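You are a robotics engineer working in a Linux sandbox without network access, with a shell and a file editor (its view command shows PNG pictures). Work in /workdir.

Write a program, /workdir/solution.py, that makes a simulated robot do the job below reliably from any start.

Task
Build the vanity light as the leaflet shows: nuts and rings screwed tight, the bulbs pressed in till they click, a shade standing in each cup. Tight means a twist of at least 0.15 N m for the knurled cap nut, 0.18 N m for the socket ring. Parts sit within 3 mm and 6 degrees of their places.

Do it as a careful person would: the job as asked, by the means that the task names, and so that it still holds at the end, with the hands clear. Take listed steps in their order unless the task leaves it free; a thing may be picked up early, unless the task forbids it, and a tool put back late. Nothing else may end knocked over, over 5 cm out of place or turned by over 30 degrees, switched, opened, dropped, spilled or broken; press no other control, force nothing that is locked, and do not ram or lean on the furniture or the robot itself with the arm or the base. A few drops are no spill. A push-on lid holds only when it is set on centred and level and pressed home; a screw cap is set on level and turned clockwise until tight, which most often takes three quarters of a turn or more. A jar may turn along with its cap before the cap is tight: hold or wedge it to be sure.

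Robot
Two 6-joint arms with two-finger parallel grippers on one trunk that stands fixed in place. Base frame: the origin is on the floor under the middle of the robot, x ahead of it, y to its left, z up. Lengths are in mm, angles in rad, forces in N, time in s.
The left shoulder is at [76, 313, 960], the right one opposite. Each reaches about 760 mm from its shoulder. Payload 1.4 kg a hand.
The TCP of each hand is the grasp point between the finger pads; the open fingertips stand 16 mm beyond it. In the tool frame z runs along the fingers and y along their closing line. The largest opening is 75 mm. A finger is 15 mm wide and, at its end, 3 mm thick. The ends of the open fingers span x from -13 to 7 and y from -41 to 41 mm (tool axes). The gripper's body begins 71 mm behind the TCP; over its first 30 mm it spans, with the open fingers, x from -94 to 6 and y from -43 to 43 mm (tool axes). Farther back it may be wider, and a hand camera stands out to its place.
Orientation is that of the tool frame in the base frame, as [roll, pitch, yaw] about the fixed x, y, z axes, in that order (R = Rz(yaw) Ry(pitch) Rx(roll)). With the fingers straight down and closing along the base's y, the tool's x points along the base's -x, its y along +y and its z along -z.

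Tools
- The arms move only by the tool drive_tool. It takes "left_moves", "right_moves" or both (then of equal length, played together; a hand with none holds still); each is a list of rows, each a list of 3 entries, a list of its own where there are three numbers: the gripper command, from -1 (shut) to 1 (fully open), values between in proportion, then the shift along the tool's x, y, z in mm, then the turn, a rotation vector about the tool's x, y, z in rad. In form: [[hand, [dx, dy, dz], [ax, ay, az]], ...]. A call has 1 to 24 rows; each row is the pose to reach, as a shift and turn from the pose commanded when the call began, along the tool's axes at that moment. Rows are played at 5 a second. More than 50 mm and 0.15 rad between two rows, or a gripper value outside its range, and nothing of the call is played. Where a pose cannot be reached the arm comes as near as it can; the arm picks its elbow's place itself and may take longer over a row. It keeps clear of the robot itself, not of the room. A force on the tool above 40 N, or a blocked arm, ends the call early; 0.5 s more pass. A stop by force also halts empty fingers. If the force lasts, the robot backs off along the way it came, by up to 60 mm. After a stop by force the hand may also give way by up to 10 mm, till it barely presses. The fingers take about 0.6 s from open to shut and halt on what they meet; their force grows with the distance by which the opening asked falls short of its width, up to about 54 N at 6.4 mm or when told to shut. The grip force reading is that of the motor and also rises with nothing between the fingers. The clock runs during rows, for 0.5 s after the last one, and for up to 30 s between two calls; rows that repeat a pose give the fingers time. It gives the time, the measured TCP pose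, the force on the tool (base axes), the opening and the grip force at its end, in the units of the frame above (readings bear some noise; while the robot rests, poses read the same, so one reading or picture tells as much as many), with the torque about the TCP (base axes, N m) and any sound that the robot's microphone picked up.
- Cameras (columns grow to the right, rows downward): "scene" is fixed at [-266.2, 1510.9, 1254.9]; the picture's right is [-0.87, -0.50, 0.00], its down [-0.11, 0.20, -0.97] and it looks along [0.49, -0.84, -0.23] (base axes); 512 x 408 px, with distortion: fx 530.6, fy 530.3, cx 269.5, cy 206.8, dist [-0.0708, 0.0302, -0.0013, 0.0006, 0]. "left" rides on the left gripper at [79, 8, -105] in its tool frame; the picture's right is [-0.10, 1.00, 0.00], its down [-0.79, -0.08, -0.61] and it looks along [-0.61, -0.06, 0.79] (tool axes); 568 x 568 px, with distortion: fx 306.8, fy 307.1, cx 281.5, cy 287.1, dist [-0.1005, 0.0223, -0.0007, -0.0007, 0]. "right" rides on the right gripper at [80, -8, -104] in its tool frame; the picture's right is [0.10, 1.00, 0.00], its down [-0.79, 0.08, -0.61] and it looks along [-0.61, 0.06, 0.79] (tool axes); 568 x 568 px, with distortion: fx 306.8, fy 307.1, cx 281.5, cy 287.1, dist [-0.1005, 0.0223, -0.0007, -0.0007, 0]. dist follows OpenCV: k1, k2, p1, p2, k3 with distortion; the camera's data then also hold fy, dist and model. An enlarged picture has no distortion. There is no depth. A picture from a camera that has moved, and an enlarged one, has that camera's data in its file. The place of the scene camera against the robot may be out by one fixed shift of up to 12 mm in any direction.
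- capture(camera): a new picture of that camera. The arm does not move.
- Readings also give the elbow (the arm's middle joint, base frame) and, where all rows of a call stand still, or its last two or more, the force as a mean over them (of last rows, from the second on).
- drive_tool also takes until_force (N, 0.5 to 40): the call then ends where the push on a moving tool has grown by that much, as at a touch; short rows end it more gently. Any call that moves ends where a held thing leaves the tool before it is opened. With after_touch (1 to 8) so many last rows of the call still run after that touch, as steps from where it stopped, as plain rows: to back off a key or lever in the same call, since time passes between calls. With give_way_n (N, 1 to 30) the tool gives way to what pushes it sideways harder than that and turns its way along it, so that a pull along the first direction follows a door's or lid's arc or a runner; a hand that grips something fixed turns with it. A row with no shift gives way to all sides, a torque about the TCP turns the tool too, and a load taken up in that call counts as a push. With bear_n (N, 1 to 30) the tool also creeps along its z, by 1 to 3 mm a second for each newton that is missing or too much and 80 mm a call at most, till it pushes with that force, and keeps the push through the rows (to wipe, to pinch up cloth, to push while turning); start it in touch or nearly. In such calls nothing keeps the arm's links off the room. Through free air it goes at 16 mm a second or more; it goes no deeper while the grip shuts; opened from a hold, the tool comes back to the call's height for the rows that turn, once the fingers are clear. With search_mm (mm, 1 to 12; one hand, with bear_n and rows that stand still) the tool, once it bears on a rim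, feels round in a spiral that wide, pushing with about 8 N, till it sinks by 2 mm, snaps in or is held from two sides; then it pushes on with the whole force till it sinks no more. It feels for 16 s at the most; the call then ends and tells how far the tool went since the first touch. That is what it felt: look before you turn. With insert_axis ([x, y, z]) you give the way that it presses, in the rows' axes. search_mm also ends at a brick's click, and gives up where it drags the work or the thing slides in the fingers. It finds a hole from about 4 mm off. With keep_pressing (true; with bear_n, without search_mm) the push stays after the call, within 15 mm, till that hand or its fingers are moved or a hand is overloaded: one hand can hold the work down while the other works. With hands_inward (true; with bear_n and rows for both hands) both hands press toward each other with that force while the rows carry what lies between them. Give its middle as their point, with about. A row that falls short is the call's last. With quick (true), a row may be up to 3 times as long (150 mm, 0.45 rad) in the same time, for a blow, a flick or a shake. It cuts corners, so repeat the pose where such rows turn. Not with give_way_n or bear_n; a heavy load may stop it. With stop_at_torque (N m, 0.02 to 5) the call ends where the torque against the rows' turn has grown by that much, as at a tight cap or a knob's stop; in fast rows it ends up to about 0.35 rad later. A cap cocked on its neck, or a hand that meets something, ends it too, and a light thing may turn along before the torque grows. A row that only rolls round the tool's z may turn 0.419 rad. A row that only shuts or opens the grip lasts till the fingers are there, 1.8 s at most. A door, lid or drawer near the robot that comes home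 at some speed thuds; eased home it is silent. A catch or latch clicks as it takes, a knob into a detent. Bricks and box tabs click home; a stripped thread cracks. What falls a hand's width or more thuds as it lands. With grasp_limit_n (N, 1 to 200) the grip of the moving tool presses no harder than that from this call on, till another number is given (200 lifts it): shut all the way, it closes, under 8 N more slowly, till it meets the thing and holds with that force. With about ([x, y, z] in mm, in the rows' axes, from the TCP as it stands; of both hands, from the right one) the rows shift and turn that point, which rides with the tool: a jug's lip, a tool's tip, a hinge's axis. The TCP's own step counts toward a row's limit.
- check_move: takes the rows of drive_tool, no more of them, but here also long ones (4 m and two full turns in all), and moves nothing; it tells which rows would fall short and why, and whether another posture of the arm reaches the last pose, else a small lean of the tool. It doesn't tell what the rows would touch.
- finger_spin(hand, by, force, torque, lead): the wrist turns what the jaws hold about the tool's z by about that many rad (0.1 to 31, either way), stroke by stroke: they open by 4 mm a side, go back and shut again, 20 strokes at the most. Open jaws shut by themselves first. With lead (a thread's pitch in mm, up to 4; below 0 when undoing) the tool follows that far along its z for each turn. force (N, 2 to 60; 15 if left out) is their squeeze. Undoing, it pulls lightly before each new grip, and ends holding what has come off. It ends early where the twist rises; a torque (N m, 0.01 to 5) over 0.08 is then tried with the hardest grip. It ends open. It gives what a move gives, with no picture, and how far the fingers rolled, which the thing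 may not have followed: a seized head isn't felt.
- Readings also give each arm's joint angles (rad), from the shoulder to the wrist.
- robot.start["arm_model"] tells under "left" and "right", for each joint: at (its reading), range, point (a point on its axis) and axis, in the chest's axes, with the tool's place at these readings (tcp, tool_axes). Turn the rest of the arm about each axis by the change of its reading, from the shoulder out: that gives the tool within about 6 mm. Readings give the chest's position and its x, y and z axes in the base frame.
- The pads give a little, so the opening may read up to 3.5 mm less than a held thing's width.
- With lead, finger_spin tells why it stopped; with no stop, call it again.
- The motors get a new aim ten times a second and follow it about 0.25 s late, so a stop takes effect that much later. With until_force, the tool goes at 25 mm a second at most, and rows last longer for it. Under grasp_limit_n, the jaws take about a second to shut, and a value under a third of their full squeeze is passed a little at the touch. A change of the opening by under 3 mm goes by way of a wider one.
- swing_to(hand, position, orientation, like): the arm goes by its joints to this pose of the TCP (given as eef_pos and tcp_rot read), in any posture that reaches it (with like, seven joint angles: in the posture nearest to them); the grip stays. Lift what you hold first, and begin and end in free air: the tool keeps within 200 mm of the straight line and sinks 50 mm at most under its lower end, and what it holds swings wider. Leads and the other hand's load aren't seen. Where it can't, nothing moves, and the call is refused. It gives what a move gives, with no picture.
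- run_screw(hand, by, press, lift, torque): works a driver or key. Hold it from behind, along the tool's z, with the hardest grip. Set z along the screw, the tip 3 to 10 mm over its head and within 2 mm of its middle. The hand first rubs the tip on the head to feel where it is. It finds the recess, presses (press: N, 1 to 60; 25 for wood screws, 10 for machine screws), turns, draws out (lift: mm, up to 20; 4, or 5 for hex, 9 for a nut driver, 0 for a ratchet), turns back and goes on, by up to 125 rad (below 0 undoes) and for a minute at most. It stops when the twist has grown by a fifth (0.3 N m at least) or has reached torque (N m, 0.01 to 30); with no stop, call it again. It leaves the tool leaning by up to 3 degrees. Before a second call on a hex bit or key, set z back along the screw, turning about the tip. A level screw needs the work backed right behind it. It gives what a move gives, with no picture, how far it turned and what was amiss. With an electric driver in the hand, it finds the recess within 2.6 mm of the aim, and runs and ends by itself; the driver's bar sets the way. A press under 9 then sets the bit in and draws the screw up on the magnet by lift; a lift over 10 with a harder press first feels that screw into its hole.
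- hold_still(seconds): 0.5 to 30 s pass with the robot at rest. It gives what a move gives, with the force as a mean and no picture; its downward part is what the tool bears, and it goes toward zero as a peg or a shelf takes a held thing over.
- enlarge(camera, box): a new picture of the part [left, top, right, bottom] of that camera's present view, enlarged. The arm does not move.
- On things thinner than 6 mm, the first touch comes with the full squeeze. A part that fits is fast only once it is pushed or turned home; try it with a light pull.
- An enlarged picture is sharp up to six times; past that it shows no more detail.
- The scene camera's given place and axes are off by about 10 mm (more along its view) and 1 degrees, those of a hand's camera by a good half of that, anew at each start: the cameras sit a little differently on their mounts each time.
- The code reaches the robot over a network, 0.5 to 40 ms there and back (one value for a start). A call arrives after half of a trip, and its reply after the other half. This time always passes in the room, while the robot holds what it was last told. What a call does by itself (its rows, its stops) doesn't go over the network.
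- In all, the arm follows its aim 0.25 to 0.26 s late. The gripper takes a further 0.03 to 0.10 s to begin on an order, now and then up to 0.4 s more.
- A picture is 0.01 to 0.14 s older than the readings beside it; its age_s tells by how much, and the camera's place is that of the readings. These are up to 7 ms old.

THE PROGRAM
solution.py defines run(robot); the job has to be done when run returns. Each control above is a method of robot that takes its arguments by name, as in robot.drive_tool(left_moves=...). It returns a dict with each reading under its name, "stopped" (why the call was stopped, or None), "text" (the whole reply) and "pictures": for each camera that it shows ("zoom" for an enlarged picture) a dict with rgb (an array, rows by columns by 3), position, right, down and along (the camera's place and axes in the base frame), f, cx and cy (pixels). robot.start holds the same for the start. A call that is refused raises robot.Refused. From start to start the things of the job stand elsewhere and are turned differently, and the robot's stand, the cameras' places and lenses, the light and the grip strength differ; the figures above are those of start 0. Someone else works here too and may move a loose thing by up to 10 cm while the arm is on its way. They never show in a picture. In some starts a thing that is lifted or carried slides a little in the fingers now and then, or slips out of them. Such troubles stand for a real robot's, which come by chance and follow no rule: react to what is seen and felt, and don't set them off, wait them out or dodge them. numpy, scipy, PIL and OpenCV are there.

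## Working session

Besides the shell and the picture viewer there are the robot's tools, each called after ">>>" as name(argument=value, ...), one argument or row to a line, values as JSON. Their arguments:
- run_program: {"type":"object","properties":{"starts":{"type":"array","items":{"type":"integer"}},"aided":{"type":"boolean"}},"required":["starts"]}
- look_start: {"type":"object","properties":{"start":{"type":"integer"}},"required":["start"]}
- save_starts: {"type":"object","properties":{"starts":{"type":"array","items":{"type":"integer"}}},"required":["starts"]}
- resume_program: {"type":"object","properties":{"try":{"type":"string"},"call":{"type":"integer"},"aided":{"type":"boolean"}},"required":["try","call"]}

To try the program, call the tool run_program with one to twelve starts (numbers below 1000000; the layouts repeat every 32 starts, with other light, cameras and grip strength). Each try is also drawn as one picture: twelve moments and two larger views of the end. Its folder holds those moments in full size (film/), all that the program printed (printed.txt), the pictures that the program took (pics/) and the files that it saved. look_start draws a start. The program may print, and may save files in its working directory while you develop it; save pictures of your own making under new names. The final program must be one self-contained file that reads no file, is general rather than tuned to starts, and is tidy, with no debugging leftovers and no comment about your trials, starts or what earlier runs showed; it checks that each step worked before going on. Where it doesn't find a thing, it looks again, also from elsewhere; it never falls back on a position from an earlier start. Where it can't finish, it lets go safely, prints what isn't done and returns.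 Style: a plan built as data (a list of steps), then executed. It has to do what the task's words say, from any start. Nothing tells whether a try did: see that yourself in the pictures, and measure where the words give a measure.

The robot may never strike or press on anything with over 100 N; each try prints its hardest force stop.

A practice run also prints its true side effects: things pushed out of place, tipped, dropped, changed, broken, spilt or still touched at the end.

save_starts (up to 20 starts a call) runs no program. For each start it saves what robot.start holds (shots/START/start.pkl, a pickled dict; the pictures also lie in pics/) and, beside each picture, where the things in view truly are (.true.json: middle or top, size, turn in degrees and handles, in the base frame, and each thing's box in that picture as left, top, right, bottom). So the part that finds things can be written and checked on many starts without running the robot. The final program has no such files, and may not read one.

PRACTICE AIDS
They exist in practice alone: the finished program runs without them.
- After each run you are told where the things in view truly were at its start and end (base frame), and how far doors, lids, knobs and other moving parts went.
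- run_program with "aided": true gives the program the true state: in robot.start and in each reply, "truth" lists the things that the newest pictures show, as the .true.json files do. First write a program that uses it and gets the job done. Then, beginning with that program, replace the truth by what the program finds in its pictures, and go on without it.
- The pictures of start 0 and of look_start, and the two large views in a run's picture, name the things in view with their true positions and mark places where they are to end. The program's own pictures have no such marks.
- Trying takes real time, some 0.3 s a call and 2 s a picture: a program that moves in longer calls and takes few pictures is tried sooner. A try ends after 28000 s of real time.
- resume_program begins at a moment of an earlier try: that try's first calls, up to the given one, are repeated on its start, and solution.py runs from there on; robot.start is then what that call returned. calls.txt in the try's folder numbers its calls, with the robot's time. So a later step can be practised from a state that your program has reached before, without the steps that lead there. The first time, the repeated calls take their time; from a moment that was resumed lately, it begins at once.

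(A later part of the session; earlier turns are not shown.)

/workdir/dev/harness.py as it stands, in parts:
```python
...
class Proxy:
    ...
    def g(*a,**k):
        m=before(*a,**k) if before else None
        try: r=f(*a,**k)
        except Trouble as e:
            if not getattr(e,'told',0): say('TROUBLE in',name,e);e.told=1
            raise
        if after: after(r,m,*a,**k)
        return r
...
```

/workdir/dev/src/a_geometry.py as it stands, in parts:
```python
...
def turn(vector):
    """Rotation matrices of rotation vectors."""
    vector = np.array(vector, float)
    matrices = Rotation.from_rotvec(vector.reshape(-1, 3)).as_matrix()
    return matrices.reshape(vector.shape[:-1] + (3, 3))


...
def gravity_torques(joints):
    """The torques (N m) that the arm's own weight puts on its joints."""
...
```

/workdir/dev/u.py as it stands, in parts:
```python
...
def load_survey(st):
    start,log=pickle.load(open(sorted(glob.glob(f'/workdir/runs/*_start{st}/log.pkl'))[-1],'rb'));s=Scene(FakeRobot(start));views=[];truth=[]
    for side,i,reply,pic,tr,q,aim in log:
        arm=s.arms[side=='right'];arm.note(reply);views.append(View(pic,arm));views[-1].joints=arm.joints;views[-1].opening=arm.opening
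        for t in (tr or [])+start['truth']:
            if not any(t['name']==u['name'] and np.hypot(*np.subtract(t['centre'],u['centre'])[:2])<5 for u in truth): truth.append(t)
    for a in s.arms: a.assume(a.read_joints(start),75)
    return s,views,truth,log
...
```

```bash
cd /workdir; tail -n 18 runs/010_start1/log.txt | cut -c1-260; echo; tail -n +40 runs/010_start2/log.txt | grep -v '^ *File\|^   *[~^a-z]' | cut -c1-250
```

```text
  52  100.7 TROUBLE in pick the fingers missed the bar
  52  100.7 Traceback (most recent call last):
  File "solution.py", line 1516, in run
    try: f(robot)
         ~^^^^^^^
  File "solution.py", line 1541, in run
    arm,p,goal,x=fetch(w,*GOALS[0])
                 ~~~~~^^^^^^^^^^^^^
  File "solution.py", line 1531, in fetch
    w.pick(arm,p,c.grasp);checkpoint(w,'picked',arm=arm,mouth=mouth,goal=c.goal)
    ~~~~~~^^^^^^^^^^^^^^^
  File "solution.py", line 1470, in g
    try: r=f(*a,**k)
           ~^^^^^^^^
  File "solution.py", line 1376, in pick
    raise Trouble(f'the fingers missed the {part.kind}')
DEVMAIN.Trouble: the fingers missed the bar


  24   40.1   mv r 11 at [ 438. -134.  913.] asked [ -39. -437.  779. -706.  373.  836.] err [  3.  11.   1.   7.   3.   2.] [-2.8  0.5 -5.5] lag [ -8. -23.  14. -15.  16.  17.] F [5.0, 2.7, 1.0] w 74.70
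  25   40.1   see r wide bas0.69
  26   43.9   TEXT drive_tool None right joints allow a turn about the tool's z of: [1.047, -3.142]
  26   43.9   mv r 14 at [ 393. -121.  935.] asked [   74.   281.  -549.   807.  -302. -1244.] err [ 2.  1. -3.  8. -8. -4.] [-1.  -0.7  0.1] lag [  4.  21. -21.  12.  -9. -14.] F [-5.5, -3.1, -1.4] w 74.70
  27   43.9   see r wide bas0.74
  28   46.2   TEXT drive_tool None right joints allow a turn about the tool's z of: [2.094, -2.094]
  28   46.2   mv r 7 at [ 407. -302.  942.] asked [-426.  -78.   88.  -22.   43.  877.] err [-3.  1.  2. -7.  3. -3.] [ 1.2 -0.5 -0.9] lag [ -5. -24.  12.  -7.  13.  20.] F [6.2, 0.3, 1.9] w 74.70
  29   46.2   see r wide bas0.75
  30   48.2   TEXT drive_tool None right joints allow a turn about the tool's z of: [2.094, -1.92]
  30   48.2   mv r 5 at [ 529. -333.  956.] asked [ -71.  116. -204. -311.   31.   63.] err [  4.   4. -12.  10.   1.  10.] [ 0.5  1.7  1.4] lag [ -9.  17.  -9. -17.  12.  10.] F [-5.3, 1.0, -1.1] w 74.70
  31   48.2   see r wide bas0.72
  32   51.5   TEXT drive_tool None right joints allow a turn about the tool's z of: [3.491, -0.524]
  32   51.5   mv r 12 at [ 440. -383.  957.] asked [-151.  -99.  109.  371.  244. 1294.] err [-2. -0.  1.  1.  3. -6.] [-0.7 -0.1 -0. ] lag [ -6. -24.  11.  11.   9.  16.] F [6.1, -1.1, 1.5] w 74.70
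  33   51.5   see r wide bas0.66
  34   53.7   TEXT drive_tool None right joints allow a turn about the tool's z of: [2.793, -1.396]
  34   53.7   mv r 6 at [ 505. -289.  933.] asked [ 252.  226. -253. -104. -133. -701.] err [  3.  -7.  13. -11.   4.   0.] [-0.2  1.9 -0.3] lag [  1.  24. -22.  -7. -12. -15.] F [-6.8, 0.4, -2.5] w 74.70
  35   53.7   see r wide bas0.77
  35   53.7 park right
  36   56.4   TEXT drive_tool None right joints allow a turn about the tool's z of: [2.793, -1.571]
  36   56.4   mv r 9 at [ 300. -450. 1023.] asked [-562. -612.  490.  144.  -56. -134.] err [-1. -8. -3.  1. -2. -4.] [-0.4 -0.3  2.8] lag [ -6. -16.  14.  10. -10. -11.] F [2.3, -1.7, 1.7] w 74.70
  36   56.4 fit_fixtures 
  36   56.4 fit_fixtures 
  36   56.4 missing ['sleeve', 'bulb', 'sleeve', 'cup', 'bulb', 'sleeve', 'cup', 'ring', 'bulb', 'shade'] ['base(542,-86,740)', 'shade(404,-286,740)', 'shade(689,-361,741)', 'cup(495,228,738)', 'ring(390,-203,740)', 'ring(454,-192,740)', 'nut(509,-29
  36   56.4 CHECKPOINT surveyed cpu 70
  36   56.4 choice bar right 0 3.67 tilt 34.38 [25.34 -0.   19.16]
  36   56.4 watch left  
  37   90.3   TEXT drive_tool None left joints allow a turn about the tool's z of: [2.094, -1.92]
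  37   90.3   mv l 15 at [  404.     2.  1017.] asked [-1282.   133.    -1.  -708.   201.   652.] err [  2.   8. -11.  -0.  -1.   7.] [ 2.5 -1.5  0.8] lag [ -4.  17. -12. -16.  13.   5.] F [-2.3, 2.6, -1.4] w 75.00
  37   90.3 pick right bar(312,-75,739) 
  38   94.5   TEXT drive_tool None right joints allow a turn about the tool's z of: [3.316, -1.047]
  38   94.5   mv r 16 at [ 309. -105.  795.] asked [ 1044.   216.   759. -1121.   422.   446.] err [-2.  8.  5.  8. -9.  3.] [-3.1 -4.2 -4.2] lag [  4.  16.   9. -15.  18.  13.] F [0.3, 0.4, 2.3] w 71.90
  39   94.5   see r wide bas0.69 cup0.45 rin0.62 tab0.83 rac0.67 bar0.81
  40   94.5   see r zoom bar0.79
  41   96.7   TEXT drive_tool None right joints allow a turn about the tool's z of: [3.142, -1.047]
  41   96.7   mv r 5 at [ 312. -100.  758.] asked [   9.  134.   38. -198.    8.  -15.] err [-2.  3.  3. -7.  4.  1.] [-0.5 -0.1 -0.9] lag [  5.  13.   6.  -9.  13. -12.] F [1.2, -0.3, 2.0] w 71.90
  42   96.7   see r zoom bar0.82
  42   96.7 settle right 
  43   98.3   TEXT drive_tool None right joints allow a turn about the tool's z of: [3.142, -1.047]
  43   98.3   grip r (0, 50) 55.30 44.00
  43   98.3 take_over bar(312,-74,739)
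  44   99.8   TEXT drive_tool None right joints allow a turn about the tool's z of: [3.142, -1.047]
  44   99.8   mv r 4 at [ 311. -101.  794.] asked [  -1. -139.  -38.  177.    0.    1.] err [-4. 12.  4. -0.  2.  3.] [-2.1 -2.5 -4.4] lag [ -1. -28. -26.  10.  12.  10.] F [0.3, 0.2, -4.8] w 55.30
  44   99.8 CHECKPOINT picked cpu 71
  44   99.8 thread_on right bar(310,-76,775) 
  45  103.0   TEXT drive_tool None right joints allow a turn about the tool's z of: [0.873, -0.698]
  45  103.0   mv r 11 at [ 542. -116.  864.] asked [ -243.   656. -1436.   906.    59.   272.] err [ -2.  -2.  11.  -1. -28.  -0.] [-0.4 -6.  -3.5] lag [  8.  16. -36.  11.  18. -11.] F [-9.5, -2.4, -1.9] w 55.30
  46  103.0   see r zoom bar0.64
  47  103.0   see l zoom bas0.44 bar0.56
  48  104.9   TEXT drive_tool None right joints allow a turn about the tool's z of: [3.316, -0.698]
  48  104.9   mv r 4 at [ 541. -110.  853.] asked [  7.   0.  52. -66.  23.   1.] err [  1.   3.  -7.  13. -12.   0.] [-1.1 -1.6 -0.6] lag [  7.  12.  13. -22.  23.   9.] F [0.2, -0.5, 0.1] w 55.30
  48  104.9 line_up right bar(541,-88,835) 
  49  104.9   see r zoom bar0.59
  50  104.9   see l zoom bas0.50 bar0.48
  50  104.9   >> line up [ 2.24  1.46 -0.    0.64 -0.83  0.08] 4.10
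  51  106.2   TEXT drive_tool None right joints allow a turn about the tool's z of: [3.316, -0.698]
  51  106.2   mv r 1 at [ 542. -111.  850.] asked [ -2.   0.   0. -11.   9.   2.] err [ -2.   0.  16. -11.  -8.   0.] [-0.7 -2.3 -4.5] lag [  0.  12.  -3. -11.  27.   9.] F [0.0, 0.0, -0.9] w 55.30
  52  106.2   see r zoom bar0.54
  53  106.2   see l zoom bas0.53 bar0.53
  53  106.2   >> line up [-0.14  1.71 -0.    0.47 -0.06  0.1 ] -0.38
  54  107.5   TEXT drive_tool None right joints allow a turn about the tool's z of: [3.316, -0.698]
  54  107.5   mv r 1 at [ 541. -109.  850.] asked [ 0.  0.  0. -3.  8. -0.] err [ 3.  0.  0.  1. -9. -0.] [-0.3  0.  -0.6] lag [  3.  12.  -3. -23.  29.   9.] F [-2.9, -1.1, 0.5] w 55.30
  55  107.5   see r zoom bar0.56
  56  107.5   see l zoom bas0.55 bar0.60
  56  107.5   >> line up [-0.16 -0.29  0.    0.4   0.   -0.01] 0.15
  57  108.8   TEXT drive_tool None right joints allow a turn about the tool's z of: [3.316, -0.698]
  57  108.8   mv r 1 at [ 541. -111.  850.] asked [-3.  0.  0.  1.  8.  2.] err [-0.  1.  0.  4. -8.  4.] [-0.5 -1.5 -1.3] lag [-1. 10. -3.  7. 28.  5.] F [-7.2, -1.9, -1.6] w 55.30
  58  108.8   see r zoom bar0.54
  59  108.8   see l zoom bas0.53 bar0.53
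  59  108.8   >> line up [ 0.27  1.43 -0.    0.51 -0.07 -0.11] -1.33
  60  110.0   TEXT drive_tool None right joints allow a turn about the tool's z of: [3.316, -0.698]
  60  110.0   mv r 1 at [ 541. -110.  849.] asked [-1.  0.  0. -4.  9. -4.] err [ 1.  2. -2.  1. -9. -2.] [ 0.2 -1.  -1.2] lag [ -2.   8.  -1. -23.  29.  -9.] F [-3.4, -0.2, -0.7] w 55.30
  61  110.0   see r zoom bar0.48
  62  110.0   see l zoom bas0.53 bar0.58
  62  110.0   >> line up [-0.42  0.79  0.    0.55 -0.08  0.14] -2.39
  63  111.3   TEXT drive_tool None right joints allow a turn about the tool's z of: [3.316, -0.698]
  63  111.3   mv r 1 at [ 541. -111.  848.] asked [-2.  0.  0.  0. 11.  3.] err [  1.  -0.   2.  -1. -11.  -1.] [ 0.  -1.1 -0.8] lag [-3.  9. -3. 11. 30. 10.] F [1.0, -0.3, 0.0] w 55.30
  63  111.3 sink right 3.4119472579
  64  112.6   TEXT drive_tool None right joints allow a turn about the tool's z of: [3.316, -0.698]
  64  112.6   mv r 3 at [ 541. -111.  847.] asked [ 0.  7.  0.  0.  0.  0.] err [-0. -5.  3. -2.  1.  4.] [ 0.4  0.1  1.9] lag [-2. 17. -5. 13. 30.  6.] F [-0.7, 0.1, -0.9] w 55.30
  65  112.6   see r zoom bar0.52
  66  112.6   see l zoom bas0.43 bar0.56
  66  112.6   >> entered [ 1.26 -0.59 -3.94 -0.28 -0.61  0.1 ]
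  66  112.6 CHECKPOINT entered cpu 73
  67  115.9   TEXT drive_tool None right joints allow a turn about the tool's z of: [3.316, -0.698]
  67  115.9   mv r 11 at [ 541. -109.  791.] asked [  -1.   62.  128. -200.    8.   -3.] err [ 2. -9.  3. -1. -2. -7.] [ 0.   0.8  3.6] lag [ -3.  21.  10. -21.  21.  -4.] F [0.2, -1.0, 3.4] w 55.30
  68  115.9   see r zoom bas0.60 bar0.27
  69  115.9   see l zoom bas0.23 bar0.23
  69  115.9   >> seated [ 0.32  0.96  1.73  0.24 -0.13 -0.28]
  69  115.9 let_go right 65
  70  117.2   TEXT drive_tool None right joints allow a turn about the tool's z of: [3.316, -0.698]
  70  117.2   grip r (72.0,) 72.10 0.10
  71  119.1   TEXT drive_tool None right joints allow a turn about the tool's z of: [3.316, -0.698]
  71  119.1   mv r 6 at [ 546. -107.  860.] asked [   0.  -76. -120.  197.   -0.   -0.] err [ -0.   4. -21.   2.   1.   0.] [ 4.5  1.3  4. ] lag [ -3. -32. -13.   9.  13.  -6.] F [0.3, -0.4, -2.4] w 72.10
  71  119.1 CHECKPOINT bar cpu 74
  71  119.1 choice nut right 55.00 0.65 tilt 25.78 [-4.12 -1.5  19.95]
  71  119.1 watch left  
  72  121.7   TEXT drive_tool None left joints allow a turn about the tool's z of: [1.745, -2.443]
  72  121.7   mv l 7 at [ 450.    5.  903.] asked [ 216.  175.  431. -832. -546. -398.] err [-3. -2.  0.  4.  6.  3.] [-0.8 -0.2 -0.2] lag [  5.  18.   8. -20. -16.  -8.] F [-0.7, -0.1, 2.3] w 75.00
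  72  121.7 pick right nut(509,-299,741) 
  73  125.7   TEXT drive_tool None right joints allow a turn about the tool's z of: [2.443, -1.745]
  73  125.7   mv r 15 at [ 505. -298.  801.] asked [-297. -306.  787. -679. -423. -890.] err [ 5. -0.  2. -4.  7. -0.] [ 0.1  3.2 -0.3] lag [ -7.  12.  11. -18. -10. -11.] F [1.2, 0.5, 2.0] w 38.70
  74  125.7   see r wide bas0.58 sha0.83 sha0.66 nut0.84 tab0.88 lef0.49 rig0.93 bar0.59
  75  125.7   see r zoom nut0.73
  76  128.2   TEXT drive_tool None right joints allow a turn about the tool's z of: [2.443, -1.745]
  76  128.2   mv r 6 at [ 503. -302.  763.] asked [  -9.   85.   46. -130.   -4.    0.] err [ 1. -4. -5.  6. -0. -0.] [ 1.2  0.1  2.4] lag [ -7.  16.  15. -24. -10.   9.] F [-0.2, 0.6, 2.1] w 38.70
  77  128.2   see r zoom nut0.65
  77  128.2 settle right 
  78  129.2   TEXT drive_tool None right joints allow a turn about the tool's z of: [2.443, -1.745]
  78  129.2   mv r 1 at [ 500. -300.  762.] asked [ 32.   0.   0.   3. -85.  -4.] err [ 3. -1.  3.  1.  7.  1.] [-1.5  2.3 -0.7] lag [  4.  16.  12.   8. -17. -12.] F [0.0, -0.8, 2.0] w 38.70
  79  130.2   TEXT drive_tool None right joints allow a turn about the tool's z of: [2.443, -1.745]
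  79  130.2   mv r 1 at [ 503. -303.  763.] asked [-29.   0.   0.  -4.  63.  10.] err [-4.  0.  1. -9.  5.  0.] [ 1.9 -0.9  0.3] lag [ -3.  16.  11. -15.  15.   9.] F [0.7, 0.1, 1.9] w 38.70
  80  131.1   TEXT drive_tool None right joints allow a turn about the tool's z of: [2.443, -1.745]
  80  131.1   mv r 1 at [ 502. -301.  762.] asked [ 19.   0.   0.   7. -45.  -6.] err [ 2.  0. -0. -1.  4.  3.] [ 0.2  1.4 -0.1] lag [  4.  16.  11.  10. -13. -14.] F [-0.8, -0.7, 2.1] w 38.70
  81  132.1   TEXT drive_tool None right joints allow a turn about the tool's z of: [2.443, -1.745]
  81  132.1   mv r 1 at [ 501. -300.  762.] asked [-10.   0.   0.   1.  17.  -1.] err [ 3.  0.  0.  2.  2. -1.] [-0.6  1.8 -0.2] lag [-10.  16.  11.   7.  18. -10.] F [-0.2, 1.4, 1.9] w 38.70
  82  133.8   TEXT drive_tool None right joints allow a turn about the tool's z of: [2.443, -1.745]
  82  133.8   grip r (0, 25) 21.50 21.70
  82  133.8 take_over nut(506,-300,741)
  83  135.9   TEXT drive_tool stopped in row 5 (right hand): the held thing left the tool; the commanded pose is now the measured one right joints allow a turn about the tool's z of: [2.443, -1.745] | stopped in row 5 (right hand): the held thing lef
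  83  135.9 TROUBLE in follow the right arm was stopped: stopped in row 5 (right hand): the held thing left the tool; the commanded pose is now the measured one
  83  135.9 Traceback (most recent call last):
DEVMAIN.Trouble: the right arm was stopped: stopped in row 5 (right hand): the held thing left the tool; the commanded pose is now the measured one
```

View /workdir/runs/010_start2/film.png

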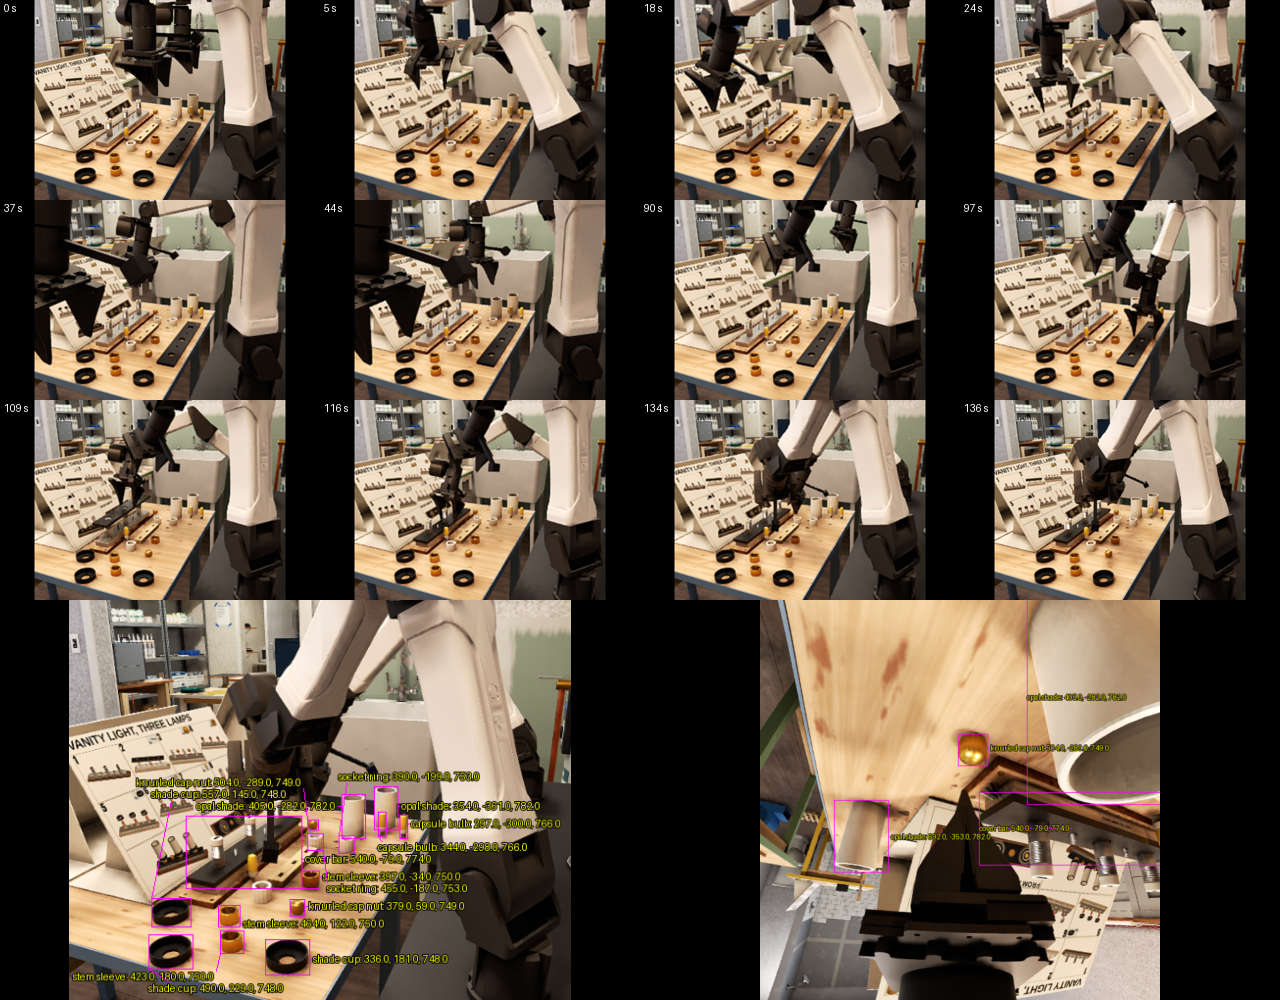

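```bash
cd /workdir; cat > dev/ov.py <<'E'
import sys,glob,cv2,numpy as np
# usage: ov.py run:call,call ... [cols=N] [size=N]
ims=[];cols=3;size=400
for a in sys.argv[1:]:
    if a.startswith('cols='): cols=int(a[5:]);continue
    if a.startswith('size='): size=int(a[5:]);continue
    run,calls=a.split(':');d=glob.glob(f'/workdir/runs/{run.split("/")[0].zfill(3)}_start{run.split("/")[1]}')[0]
    for c in calls.split(','):
        f=glob.glob(f'{d}/ov/{int(c):04d}*.jpg')
        if not f: print('no',a,c);continue
        ims.append((cv2.imread(f[0]),run+':'+c))
M=np.zeros((-(-len(ims)//cols)*size,cols*size,3),np.uint8)
for k,(im,t) in enumerate(ims):
    s=size/max(im.shape[:2]);im=cv2.resize(im,None,fx=s,fy=s,interpolation=cv2.INTER_AREA)[:size,:size];cv2.putText(im,t,(4,14),0,.5,(255,0,255),1)
    r,c=divmod(k,cols);M[r*size:r*size+im.shape[0],c*size:c*size+im.shape[1]]=im
cv2.imwrite('/workdir/view/m.png',M)
E
cat > dev/lg <<'E'
#!/bin/bash
# usage: lg run start from to [grep -v pattern]
awk -v a=${3:-0} -v b=${4:-99999} '($1+0>=a && $1+0<=b && $1 ~ /^[0-9]+$/) || /Error|Trouble/' /workdir/runs/$(printf %03d $1)_start$2/log.txt | grep -v "None [a-z]* joints allow a turn[^|]*$" | grep -Ev "${5:-XXXX}" | sed 's/\[ */[/g; s/  */ /g; s/\. / /g; s/\.\]/]/g' | cut -c1-${W:-260}
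E
chmod +x dev/lg; W=900 dev/lg 10 1 36 52; python3 dev/ov.py 10/1:41,42,44 10/2:75,77,68,69,59,58
```

```text
 36 49.1 mv r 14 at [391 -250 961] asked [-168 -103 83 321 384 1436] err [0 3 -1 -4 1 -3] [1 0.3 -0.5] lag [-7 -21 10 14 11 19] F [4.6, 1.7, 1.5] w 75.10
 37 49.1 see r wide bas0.68
 38 51.5 mv r 7 at [443 -153 938] asked [237 279 -283 -109 -181 -828] err [-3 5 -3 -8 -2 3] [2.9 -0.5 -1.2] lag [7 13 -10 -15 -13 -14] F [-6.0, -2.1, -1.7] w 75.10
 39 51.5 see r wide bas0.81
 39 51.5 park right
 40 54.9 mv r 12 at [299 -450 1022] asked [-906 -433 221 274 14 208] err [-4 -0 -8 10 2 12] [-1.2 -0.6 2.1] lag [-4 -20 18 4 9 7] F [4.0, -1.6, 2.6] w 75.10
 40 54.9 fit_fixtures 
 40 54.9 fit_fixtures 
 40 54.9 missing ['sleeve', 'sleeve', 'cup', 'bulb', 'sleeve', 'cup', 'bulb'] ['base(484,67,739)', 'shade(462,-215,740)', 'cup(343,77,739)', 'shade(700,-208,739)', 'shade(258,-198,740)', 'ring(426,37,739)', 'ring(404,-37,740)', 'ring(358,-217,740)', 'nut(340,-50,740)', 'nut(357,202,739)', 'bulb(786,358,740)', 'table(204,68,740)', 'left leaflet(546,281,741)', 'right leaflet(543,-134,742)', 'rack(394,67,740)', 'bar(266,13,739)']
 40 54.9 CHECKPOINT surveyed cpu 47
 40 54.9 choice bar left 0 1.86 tilt 22.92 [-4.04 0 19.46]
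 40 54.9 watch right 
 41 88.4 mv r 14 at [358 -44 1015] asked [1240 -88 258 -745 -52 -511] err [-3 1 2 3 -1 -1] [0.2 -1.6 -1.5] lag [10 -22 16 -18 -12 -13] F [4.1, 1.2, 2.5] w 75.10
 41 88.4 pick left bar(266,13,739) 
 42 89.8 TEXT drive_tool None left hand out of reach, approached as far as the arm can: row 1 (row 1: the arm would meet the robot's body; short by 38.0 mm and 0.105 rad) | left joints allow a turn about the tool's z of: [2.094, 0.0]
 42 89.8 mv l 10 at [242 181 942] asked [-291 1073 -368 -351 -278 -468] err [262 -1076 377 344 300 485] [-24.5 163.2 142.7] lag [-264 1114 -412 -349 -319 -505] F [1.7, 0.4, 0.6] w 72.10
 43 89.8 see l wide bas0.61 sha0.48 cup0.71 sha-0.02 sha0.77 rin0.86 rin0.76 rin0.62 nut0.67 nut0.80 bul0.43 tab0.96 lef0.76 rig0.15 rac0.85 bar0.81
 44 89.8 see l zoom bar0.77
 45 91.2 TEXT drive_tool None left hand out of reach, approached as far as the arm can: row 1 (row 1: the arm would meet the robot's body; short by 34.0 mm and 0.105 rad) | left joints allow a turn about the tool's z of: [2.094, 0.0]
 46 95.6 mv l 31 at [287 105 833] asked [-262 1185 -304 -527 -309 -501] err [218 -422 203 116 70 155] [20.6 83.5 73.5] lag [-227 459 -237 -89 -90 -175] F [-2.1, 3.5, 0.1] w 72.10
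 47 95.6 see l zoom bar0.83
 47 95.6 settle left 
 48 96.6 mv l 1 at [296 99 836] asked [-204 412 -198 -111 -81 -172] err [211 -412 196 71 77 151] [28.8 76.3 76 ] lag [-220 450 -230 -98 -97 -171] F [-1.2, 1.3, 0.1] w 72.10
 49 97.5 mv l 1 at [296 98 836] asked [-211 412 -196 -71 -77 -151] err [211 -412 196 69 76 151] [29.1 76 76.2] lag [-220 450 -231 -96 -96 -170] F [-1.2, 0.0, -0.5] w 72.10
 50 98.5 mv l 1 at [296 98 836] asked [-211 412 -196 -69 -76 -151] err [211 -412 196 69 76 151] [29.2 75.9 76.3] lag [-220 450 -230 -96 -96 -170] F [-1.0, 0.2, -0.3] w 72.10
 51 99.4 mv l 1 at [296 98 836] asked [-211 412 -196 -69 -76 -151] err [211 -412 196 69 76 151] [29.2 75.9 76.3] lag [-220 450 -230 -96 -96 -170] F [-0.9, -0.7, -0.4] w 72.10
 52 100.7 grip l (0, 50) 0.00 36.00
 52 100.7 TROUBLE in pick the fingers missed the bar
 52 100.7 Traceback (most recent call last):
 raise Trouble(f'the fingers missed the {part.kind}')
DEVMAIN.Trouble: the fingers missed the bar
no 10/1:41,42,44 41
no 10/1:41,42,44 42
```

View /workdir/view/m.png

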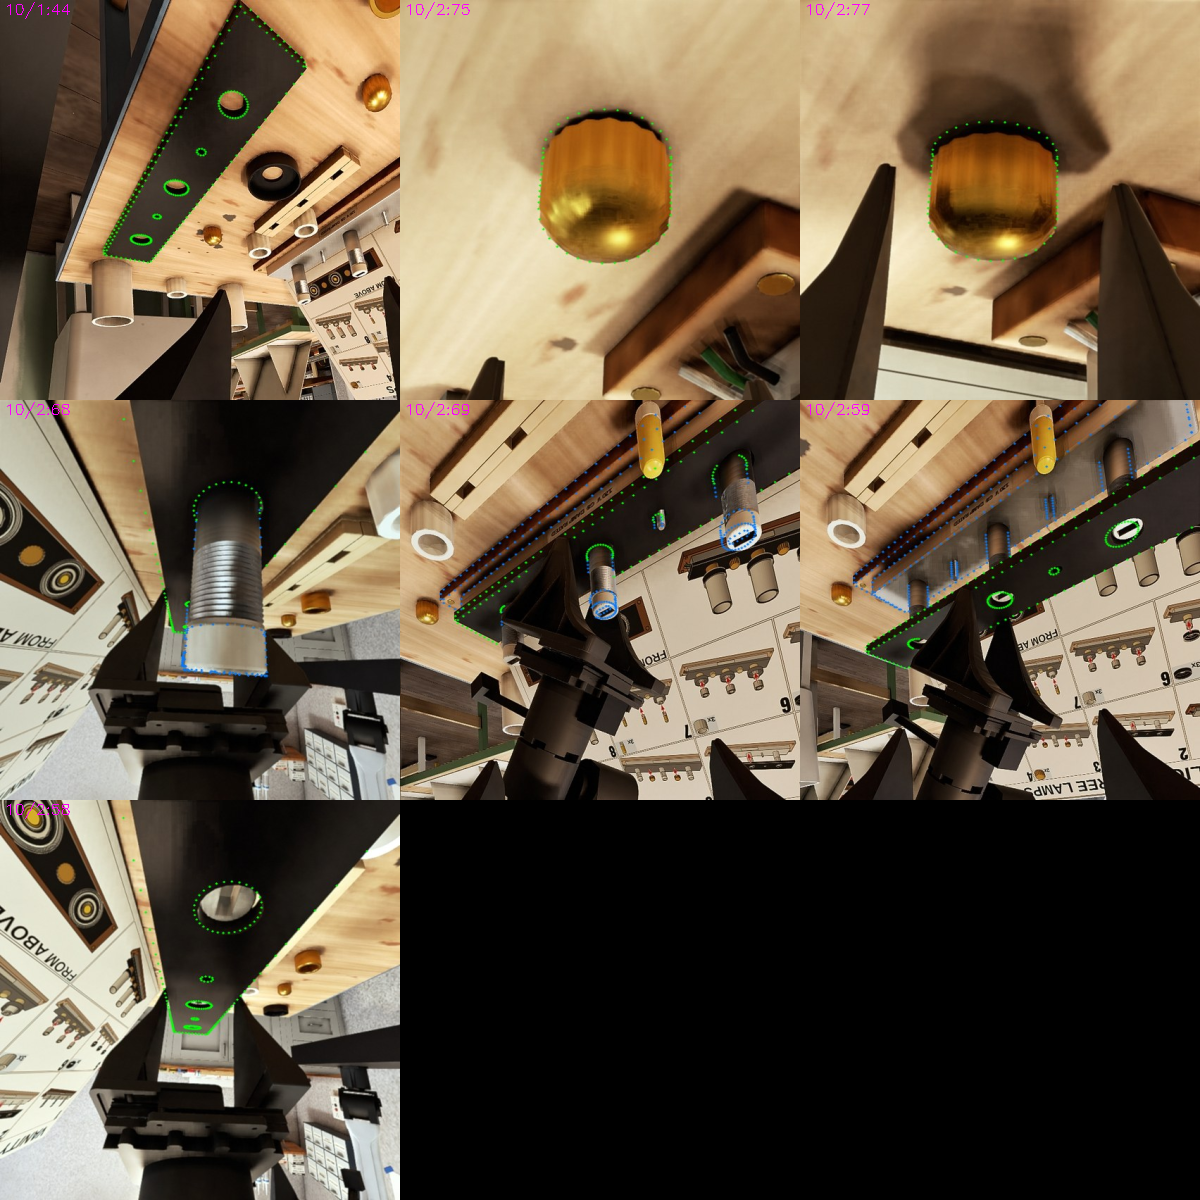

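```bash
cd /workdir; W=300 dev/lg 10 1 0 21; dev/lg 10 2 0 19
```

```text
 0 0.0 find_everything 
 0 0.0 look_round 
 1 2.9 mv l 10 at [297 104 1034] asked [-542 -328 239 -550 21 -110] err [-0 -18 2 2 1 1] [-1.6 1.3 4.3] lag [-5 -10 12 -17 10 -12] F [3.0, -0.8, 2.4] w 75.00
 2 2.9 see l wide bas0.15
 3 4.5 TEXT drive_tool None left hand out of reach, approached as far as the arm can: row 3 (row 3: the arm would meet the other arm; short by 19.0 mm and 0.052 rad) | left joints allow a turn about the tool's z of: [0.698, 0.0]
 3 4.5 mv l 10 at [349 86 1066] asked [287 953 -962 373 -368 -878] err [-217 -684 581 -200 289 702] [-136 -0.4 99.5] lag [222 674 -569 183 -300 -714] F [-4.1, 1.7, -3.5] w 75.00
 4 4.5 see l wide bas0.18
 4 4.5 park right
 5 8.3 mv r 13 at [300 -448 1022] asked [-1300 -222 149 -91 110 1275] err [7 -12 6 -5 -6 -12] [0 1.6 1.9] lag [-12 -16 8 -10 17 23] F [3.5, -0.9, 1.8] w 75.10
 6 11.6 mv l 6 at [344 36 1036] asked [46 586 -282 -100 80 214] err [-226 -372 125 233 298 716] [-105.7 -7.8 103.9] lag [235 393 -144 -237 -288 -705] F [-0.9, -0.2, 1.6] w 75.00
 7 11.6 see l wide bas0.74
 8 13.0 TEXT drive_tool None left hand out of reach, approached as far as the arm can: row 3 (row 3: joint 4 at its end (1 is at the shoulder); short by 19.0 mm and 0.052 rad) | left joints allow a turn about the tool's z of: [0.0, -0.698]
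 8 13.0 mv l 9 at [288 -5 1089] asked [408 -215 739 -741 -581 -1081] err [-633 294 -1086 1114 721 1564] [-94.9 -137.7 167.9] lag [642 -303 1090 -1141 -741 -1584] F [-2.1, 5.3, -4.8] w 75.00
 9 13.0 see l wide bas0.72
 10 13.9 TEXT drive_tool None left hand out of reach, approached as far as the arm can: row 1 (row 1: joint 4 at its end (1 is at the shoulder); short by 34.0 mm and 0.14 rad) | left joints allow a turn about the tool's z of: [0.0, -0.698]
 10 13.9 mv l 7 at [296 -9 1084] asked [510 -3 596 -332 -461 -257] err [-510 9 -606 354 471 289] [-38.5 -113.2 153.4] lag [519 -59 631 -381 -490 -309] F [-1.3, 3.6, -4.1] w 75.00
 11 13.9 see l wide bas0.10
 12 14.9 TEXT drive_tool None left hand out of reach, approached as far as the arm can: row 1 (row 1: joint 4 at its end (1 is at the shoulder); short by 41.0 mm and 0.122 rad) | left joints allow a turn about the tool's z of: [0.0, -0.698]
 12 14.9 mv l 11 at [295 -9 1085] asked [1003 -130 726 -367 -505 -1232] err [-1007 129 -726 367 510 1233] [-53 -295.6 144.7] lag [1016 -180 751 -394 -530 -1253] F [-0.7, 4.8, -4.2] w 75.00
 13 14.9 see l wide bas0.06
 14 15.8 TEXT drive_tool None left hand out of reach, approached as far as the arm can: row 1 (row 1: joint 4 at its end (1 is at the shoulder); short by 34.0 mm and 0.052 rad) | left joints allow a turn about the tool's z of: [0.0, -0.698]
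 14 15.8 mv l 13 at [296 -9 1085] asked [1096 -33 576 -714 -535 -1316] err [-1098 33 -576 714 541 1318] [-175.8 -327.1 132.4] lag [1107 -84 601 -741 -561 -1338] F [-1.9, 3.8, -3.6] w 75.00
 15 15.8 see l wide bas0.22
 16 16.8 TEXT drive_tool None left hand out of reach, approached as far as the arm can: row 1 (row 1: joint 4 at its end (1 is at the shoulder); short by 24.0 mm and 0.017 rad) | left joints allow a turn about the tool's z of: [0.0, -0.698]
 17 20.3 mv l 18 at [295 280 947] asked [1265 -78 591 -258 -809 -2790] err [-208 -680 694 -402 -48 558] [-97.8 -86.4 -7.3] lag [217 629 -669 375 28 -578] F [2.5, -1.2, 3.0] w 75.00
 18 20.3 see l wide bas0.51
 19 21.9 TEXT drive_tool None left hand out of reach, approached as far as the arm can: row 4 (row 4: the arm would meet the robot's body; short by 17.0 mm and 0.052 rad) | left joints allow a turn about the tool's z of: [2.094, 0.0]
 19 21.9 mv l 6 at [246 186 942] asked [-79 868 -851 193 233 343] err [-541 -1103 1035 -396 144 441] [-203 -94 6.2] lag [536 1141 -1069 411 -140 -438] F [1.6, -0.1, 2.6] w 75.00
 20 21.9 see l wide bas0.50
 20 21.9 park left
 21 22.8 TEXT drive_tool None left hand out of reach, approached as far as the arm can: row 1 (row 1: the arm would meet the robot's body; short by 34.0 mm and 0.052 rad) | left joints allow a turn about the tool's z of: [2.094, 0.0]
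 21 22.8 mv l 10 at [244 186 944] asked [1126 739 -920 670 -85 -318] err [-1126 -742 921 -678 102 341] [-56.1 -264.7 -76.3] lag [1135 780 -956 705 -106 -361] F [2.2, 0.0, 1.8] w 75.00
 raise Trouble(f'the fingers missed the {part.kind}')
DEVMAIN.Trouble: the fingers missed the bar
 0 0.0 find_everything 
 0 0.0 look_round 
 1 2.7 mv l 9 at [368 48 1013] asked [-153 -47 22 -463 18 -492] err [-3 -6 3 1 2 0] [-1.6 0 1.3] lag [-2 -22 11 -16 9 -11] F [3.0, -2.0, 2.3] w 75.00
 2 2.7 see l wide bas0.31
 3 5.4 mv l 8 at [484 88 966] asked [274 472 -523 254 -355 -867] err [-0 -4 8 -4 7 2] [-0.3 1.3 -0.5] lag [5 25 -27 19 -18 -13] F [-7.5, 3.2, -3.7] w 75.00
 4 5.4 see l wide bas0.46
 5 8.9 mv l 12 at [434 -6 926] asked [-301 32 164 -227 515 1289] err [5 5 0 -6 -8 -4] [1.5 0 -2.3] lag [-6 20 11 -10 17 15] F [1.8, 0.1, 2.7] w 75.00
 6 8.9 see l wide bas0.44
 7 12.1 mv l 11 at [468 9 916] asked [185 -96 235 -315 -570 -1078] err [-2 5 2 -0 -2 -4] [-1.2 -0.5 -3.1] lag [7 -27 9 -10 -17 -9] F [5.4, -3.3, -0.6] w 75.00
 8 12.1 see l wide bas0.31
 9 15.9 mv l 14 at [396 143 954] asked [138 -80 -69 624 424 999] err [2 -5 -16 8 3 5] [2.2 0 5.5] lag [5 -22 -12 10 14 10] F [1.1, -0.5, -1.2] w 75.00
 10 15.9 see l wide bas0.44
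 11 17.9 mv l 5 at [509 169 953] asked [99 50 -62 -364 102 -133] err [0 1 4 6 -2 -1] [-2.3 0.6 -2.2] lag [5 19 -15 -17 16 -8] F [-6.5, 1.6, -0.8] w 75.00
 12 17.9 see l wide bas0.41
 13 21.6 mv l 14 at [453 231 960] asked [139 -115 120 287 -388 -1399] err [-0 1 0 -2 -3 7] [-0.1 -0.7 -0.6] lag [5 -23 8 12 -14 -15] F [6.0, -2.0, 1.6] w 75.00
 14 21.6 see l wide bas0.47
 15 24.0 mv l 7 at [496 134 938] asked [-205 330 -441 4 187 791] err [-4 -6 8 15 5 -2] [-5.4 0.7 0.4] lag [-2 25 -23 -3 12 11] F [-7.9, 2.8, -2.3] w 75.00
 16 24.0 see l wide bas0.57
 16 24.0 park left
 17 27.5 mv l 13 at [300 450 1022] asked [908 -734 732 56 -30 -206] err [4 -6 -1 -3 -4 -10] [0.4 1 1.7] lag [2 -18 9 8 -10 -5] F [4.2, 1.3, 2.6] w 75.00
 18 30.0 mv r 8 at [333 -157 1019] asked [-10 -315 271 -446 -1 496] err [3 -16 -1 1 -0 -0] [-1.2 0.3 4.8] lag [-8 -12 15 -16 -11 11] F [2.5, 2.4, 2.5] w 74.70
 19 30.0 see r wide bas0.67
 raise Trouble(f'the {self.side} arm was stopped: {reply["stopped"]}')
DEVMAIN.Trouble: the right arm was stopped: stopped in row 5 (right hand): the held thing left the tool; the commanded pose is now the measured one
```

```bash
cd /workdir/dev; cat > v3.py <<'E'
from u import *
import matplotlib;matplotlib.use('Agg')
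E
python3 -c "import matplotlib" 2>&1 | tail -1; cat > v3.py <<'E'
from u import *
R=[]
for st in (0,8,14,15):
    s,views,truth,log=load_survey(st);prev={}
    for (side,i,reply,pic,tr,q,aim),v in zip(log,views):
        if side in prev: R.append((st,side=='right',v.joints-prev[side],(aim-v.joints)*1e3,gravity_torques(v.joints)))
        prev[side]=v.joints
for j in range(6):
    d=np.array([r[2][j] for r in R]);y=np.array([r[3][j] for r in R]);g=np.array([r[4][j] for r in R]);ok=np.abs(d)>.04;s_=np.sign(d)
    for name,X in (('s,1',np.c_[s_,0*g+1]),('s,s|g|,g,1',np.c_[s_,s_*np.abs(g),g,0*g+1]),('s,s|g|,g',np.c_[s_,s_*np.abs(g),g])):
        c=np.linalg.lstsq(X[ok],y[ok],rcond=None)[0];res=y-X@c
        per=[]
        for key in sorted({r[:2] for r in R}):
            m=np.array([r[:2]==key for r in R])&ok;cc=np.linalg.lstsq(np.c_[s_,0*g+1][m],res[m],rcond=None)[0];per.append(np.r_[cc,np.sqrt(((res[m]-np.c_[s_,0*g+1][m]@cc)**2).sum()/max(m.sum()-2,1))])
        per=np.array(per)
        print('J%d'%(j+1),name,c,'rms %.1f'%res[ok].std(),'| per-arm f sd %.1f bias sd %.1f resid %.1f'%(per[:,0].std(),per[:,1].std(),per[:,2].mean()),'g range',g.min().round(1),g.max().round(1))
E
python3 v3.py
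```

```text
ModuleNotFoundError: No module named 'matplotlib'
J1 s,1 [ 4.4  -0.33] rms 2.6 | per-arm f sd 0.7 bias sd 0.8 resid 2.6 g range 0.0 0.0
J1 s,s|g|,g,1 [ 4.4   0.    0.   -0.33] rms 2.6 | per-arm f sd 0.7 bias sd 0.8 resid 2.6 g range 0.0 0.0
J1 s,s|g|,g [4.39 0.   0.  ] rms 2.6 | per-arm f sd 0.7 bias sd 0.8 resid 2.6 g range 0.0 0.0
J2 s,1 [23.73 -3.19] rms 4.4 | per-arm f sd 1.3 bias sd 1.0 resid 4.4 g range 7.4 10.9
J2 s,s|g|,g,1 [20.99  0.33 -0.85  4.66] rms 4.3 | per-arm f sd 1.2 bias sd 1.0 resid 4.4 g range 7.4 10.9
J2 s,s|g|,g [20.09  0.41 -0.36] rms 4.3 | per-arm f sd 1.2 bias sd 0.9 resid 4.4 g range 7.4 10.9
J3 s,1 [13.62 -2.34] rms 8.3 | per-arm f sd 2.7 bias sd 1.9 resid 8.8 g range 4.7 5.4
J3 s,s|g|,g,1 [37.19 -4.77 -0.89  2.33] rms 8.2 | per-arm f sd 2.7 bias sd 1.8 resid 8.8 g range 4.7 5.4
J3 s,s|g|,g [37.55 -4.85 -0.42] rms 8.2 | per-arm f sd 2.7 bias sd 1.8 resid 8.8 g range 4.7 5.4
J4 s,1 [12.35  0.36] rms 5.2 | per-arm f sd 1.7 bias sd 0.9 resid 5.5 g range -0.0 0.8
J4 s,s|g|,g,1 [9.58 9.94 1.37 1.19] rms 4.9 | per-arm f sd 1.7 bias sd 0.9 resid 5.1 g range -0.0 0.8
J4 s,s|g|,g [ 9.6  10.98  4.56] rms 4.9 | per-arm f sd 1.7 bias sd 1.0 resid 5.1 g range -0.0 0.8
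J5 s,1 [11.22  0.16] rms 2.7 | per-arm f sd 1.2 bias sd 1.0 resid 2.5 g range -0.1 0.1
J5 s,s|g|,g,1 [ 10.23   1.98 -22.36   0.19] rms 2.4 | per-arm f sd 1.1 bias sd 1.0 resid 2.2 g range -0.1 0.1
J5 s,s|g|,g [ 10.25   1.78 -22.35] rms 2.4 | per-arm f sd 1.1 bias sd 1.0 resid 2.2 g range -0.1 0.1
J6 s,1 [12.58  0.83] rms 3.3 | per-arm f sd 1.5 bias sd 1.3 resid 3.0 g range -0.0 0.0
J6 s,s|g|,g,1 [  12.13 1204.41 -128.66    0.86] rms 3.3 | per-arm f sd 1.5 bias sd 1.1 resid 3.0 g range -0.0 0.0
J6 s,s|g|,g [  12.2  1028.96 -137.21] rms 3.3 | per-arm f sd 1.5 bias sd 1.2 resid 3.0 g range -0.0 0.0
```

```bash
cd /workdir; for r in 003_start9 004_start9 005_start9 007_start2 008_start2; do echo == $r; wc -l runs/$r/printed.txt runs/$r/calls.txt | head -2; ls runs/$r; done; tail -n 42 runs/005_start9/solution.py; head -c 3500 runs/005_start9/printed.txt
```

```text
== 003_start9
   9 runs/003_start9/printed.txt
   7 runs/003_start9/calls.txt
calls.txt
film
film.png
pics
printed.txt
solution.py
== 004_start9
 161 runs/004_start9/printed.txt
  59 runs/004_start9/calls.txt
calls.txt
film
film.png
log.pkl
pics
printed.txt
solution.py
== 005_start9
   0 runs/005_start9/printed.txt
  75 runs/005_start9/calls.txt
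calls.txt
film
film.png
log.pkl
pics
printed.txt
solution.py
== 007_start2
   0 runs/007_start2/printed.txt
 272 runs/007_start2/calls.txt
calls.txt
film
film.png
log.pkl
pics
printed.txt
solution.py
== 008_start2
  10 runs/008_start2/printed.txt
  50 runs/008_start2/calls.txt
calls.txt
film
film.png
log.pkl
pics
printed.txt
solution.py
    T=T@TH
    return (T,np.array(P),np.array(A)) if full else T
def jac(h,q):
    T,P,A=fk(h,q,True)
    return np.vstack([np.cross(A,T[:3,3]-P).T,A.T])
def ik(h,T):
    R=T[:3,:3];W=T[:3,3]-R@[44,0,166.3]-[60,Y0[h],960]
    q1=np.arctan2(W[1],W[0]);M=rv([0,0,-q1])@R@TH[:3,:3]
    # M = Ry(p) Rx(q5) Rz(q6)
    q5=-np.arcsin(M[1,2]);p=np.arctan2(M[0,2],M[2,2]);q6=np.arctan2(M[1,0],M[1,1])
    x=np.hypot(W[0],W[1])-20+74*np.sin(p);z=W[2]+74*np.cos(p)
    a,b=264.,np.hypot(245,60);c=(x*x+z*z-a*a-b*b)/(2*a*b)
    if abs(c)>1: return None
    e=np.arccos(c);q2=np.arctan2(x,z)-np.arctan2(b*np.sin(e),a+b*np.cos(e))
    q3=e-np.arctan2(245,60)
    return np.array([q1,q2,q3,p-q2-q3,q5,q6])
import pickle,time,os
def run(robot):
    log=[]
    h='left'
    T=pose(tool_R(-0.4,0.6),[520,100,950]);q0=ik(h,T)
    r=robot.swing_to(hand=h,position=T[:3,3].tolist(),orientation=Rot.from_matrix(T[:3,:3]).as_euler('xyz').tolist())
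    st={'T':T}
    def go(qs,tag):
        rows=[]
        for q in qs:
            D=inv(st['T'])@fk(h,q);rows.append([1,D[:3,3].tolist(),rvec(D[:3,:3]).tolist()])
        r=robot.drive_tool(left_moves=rows);st['T']=fk(h,qs[-1]);log.append((tag,qs[-1],r))
    log.append(('swing',q0,r))
    for s in (0.5,0.5,1,2,4):
        log.append(('hold',q0,robot.hold_still(seconds=s)))
    u=np.array([1,1,-1,2,2,2])*0.005
    for k in list(range(1,13))+list(range(11,-13,-1))+list(range(-11,1)):
        go([q0+u*k],'step')
    for s in (0.5,1,4):
        log.append(('hold',q0,robot.hold_still(seconds=s)))
    for n in (4,8,16):
        for sg in (1,-1):
            qa=log[-1][1];qb=q0+sg*u*12
            go([qa+(qb-qa)*(i+1)/n for i in range(n)],'ramp%d'%n)
            for s in (0.5,2): log.append(('hold',qb,robot.hold_still(seconds=s)))
    pickle.dump(log,open('log.pkl','wb'))
```

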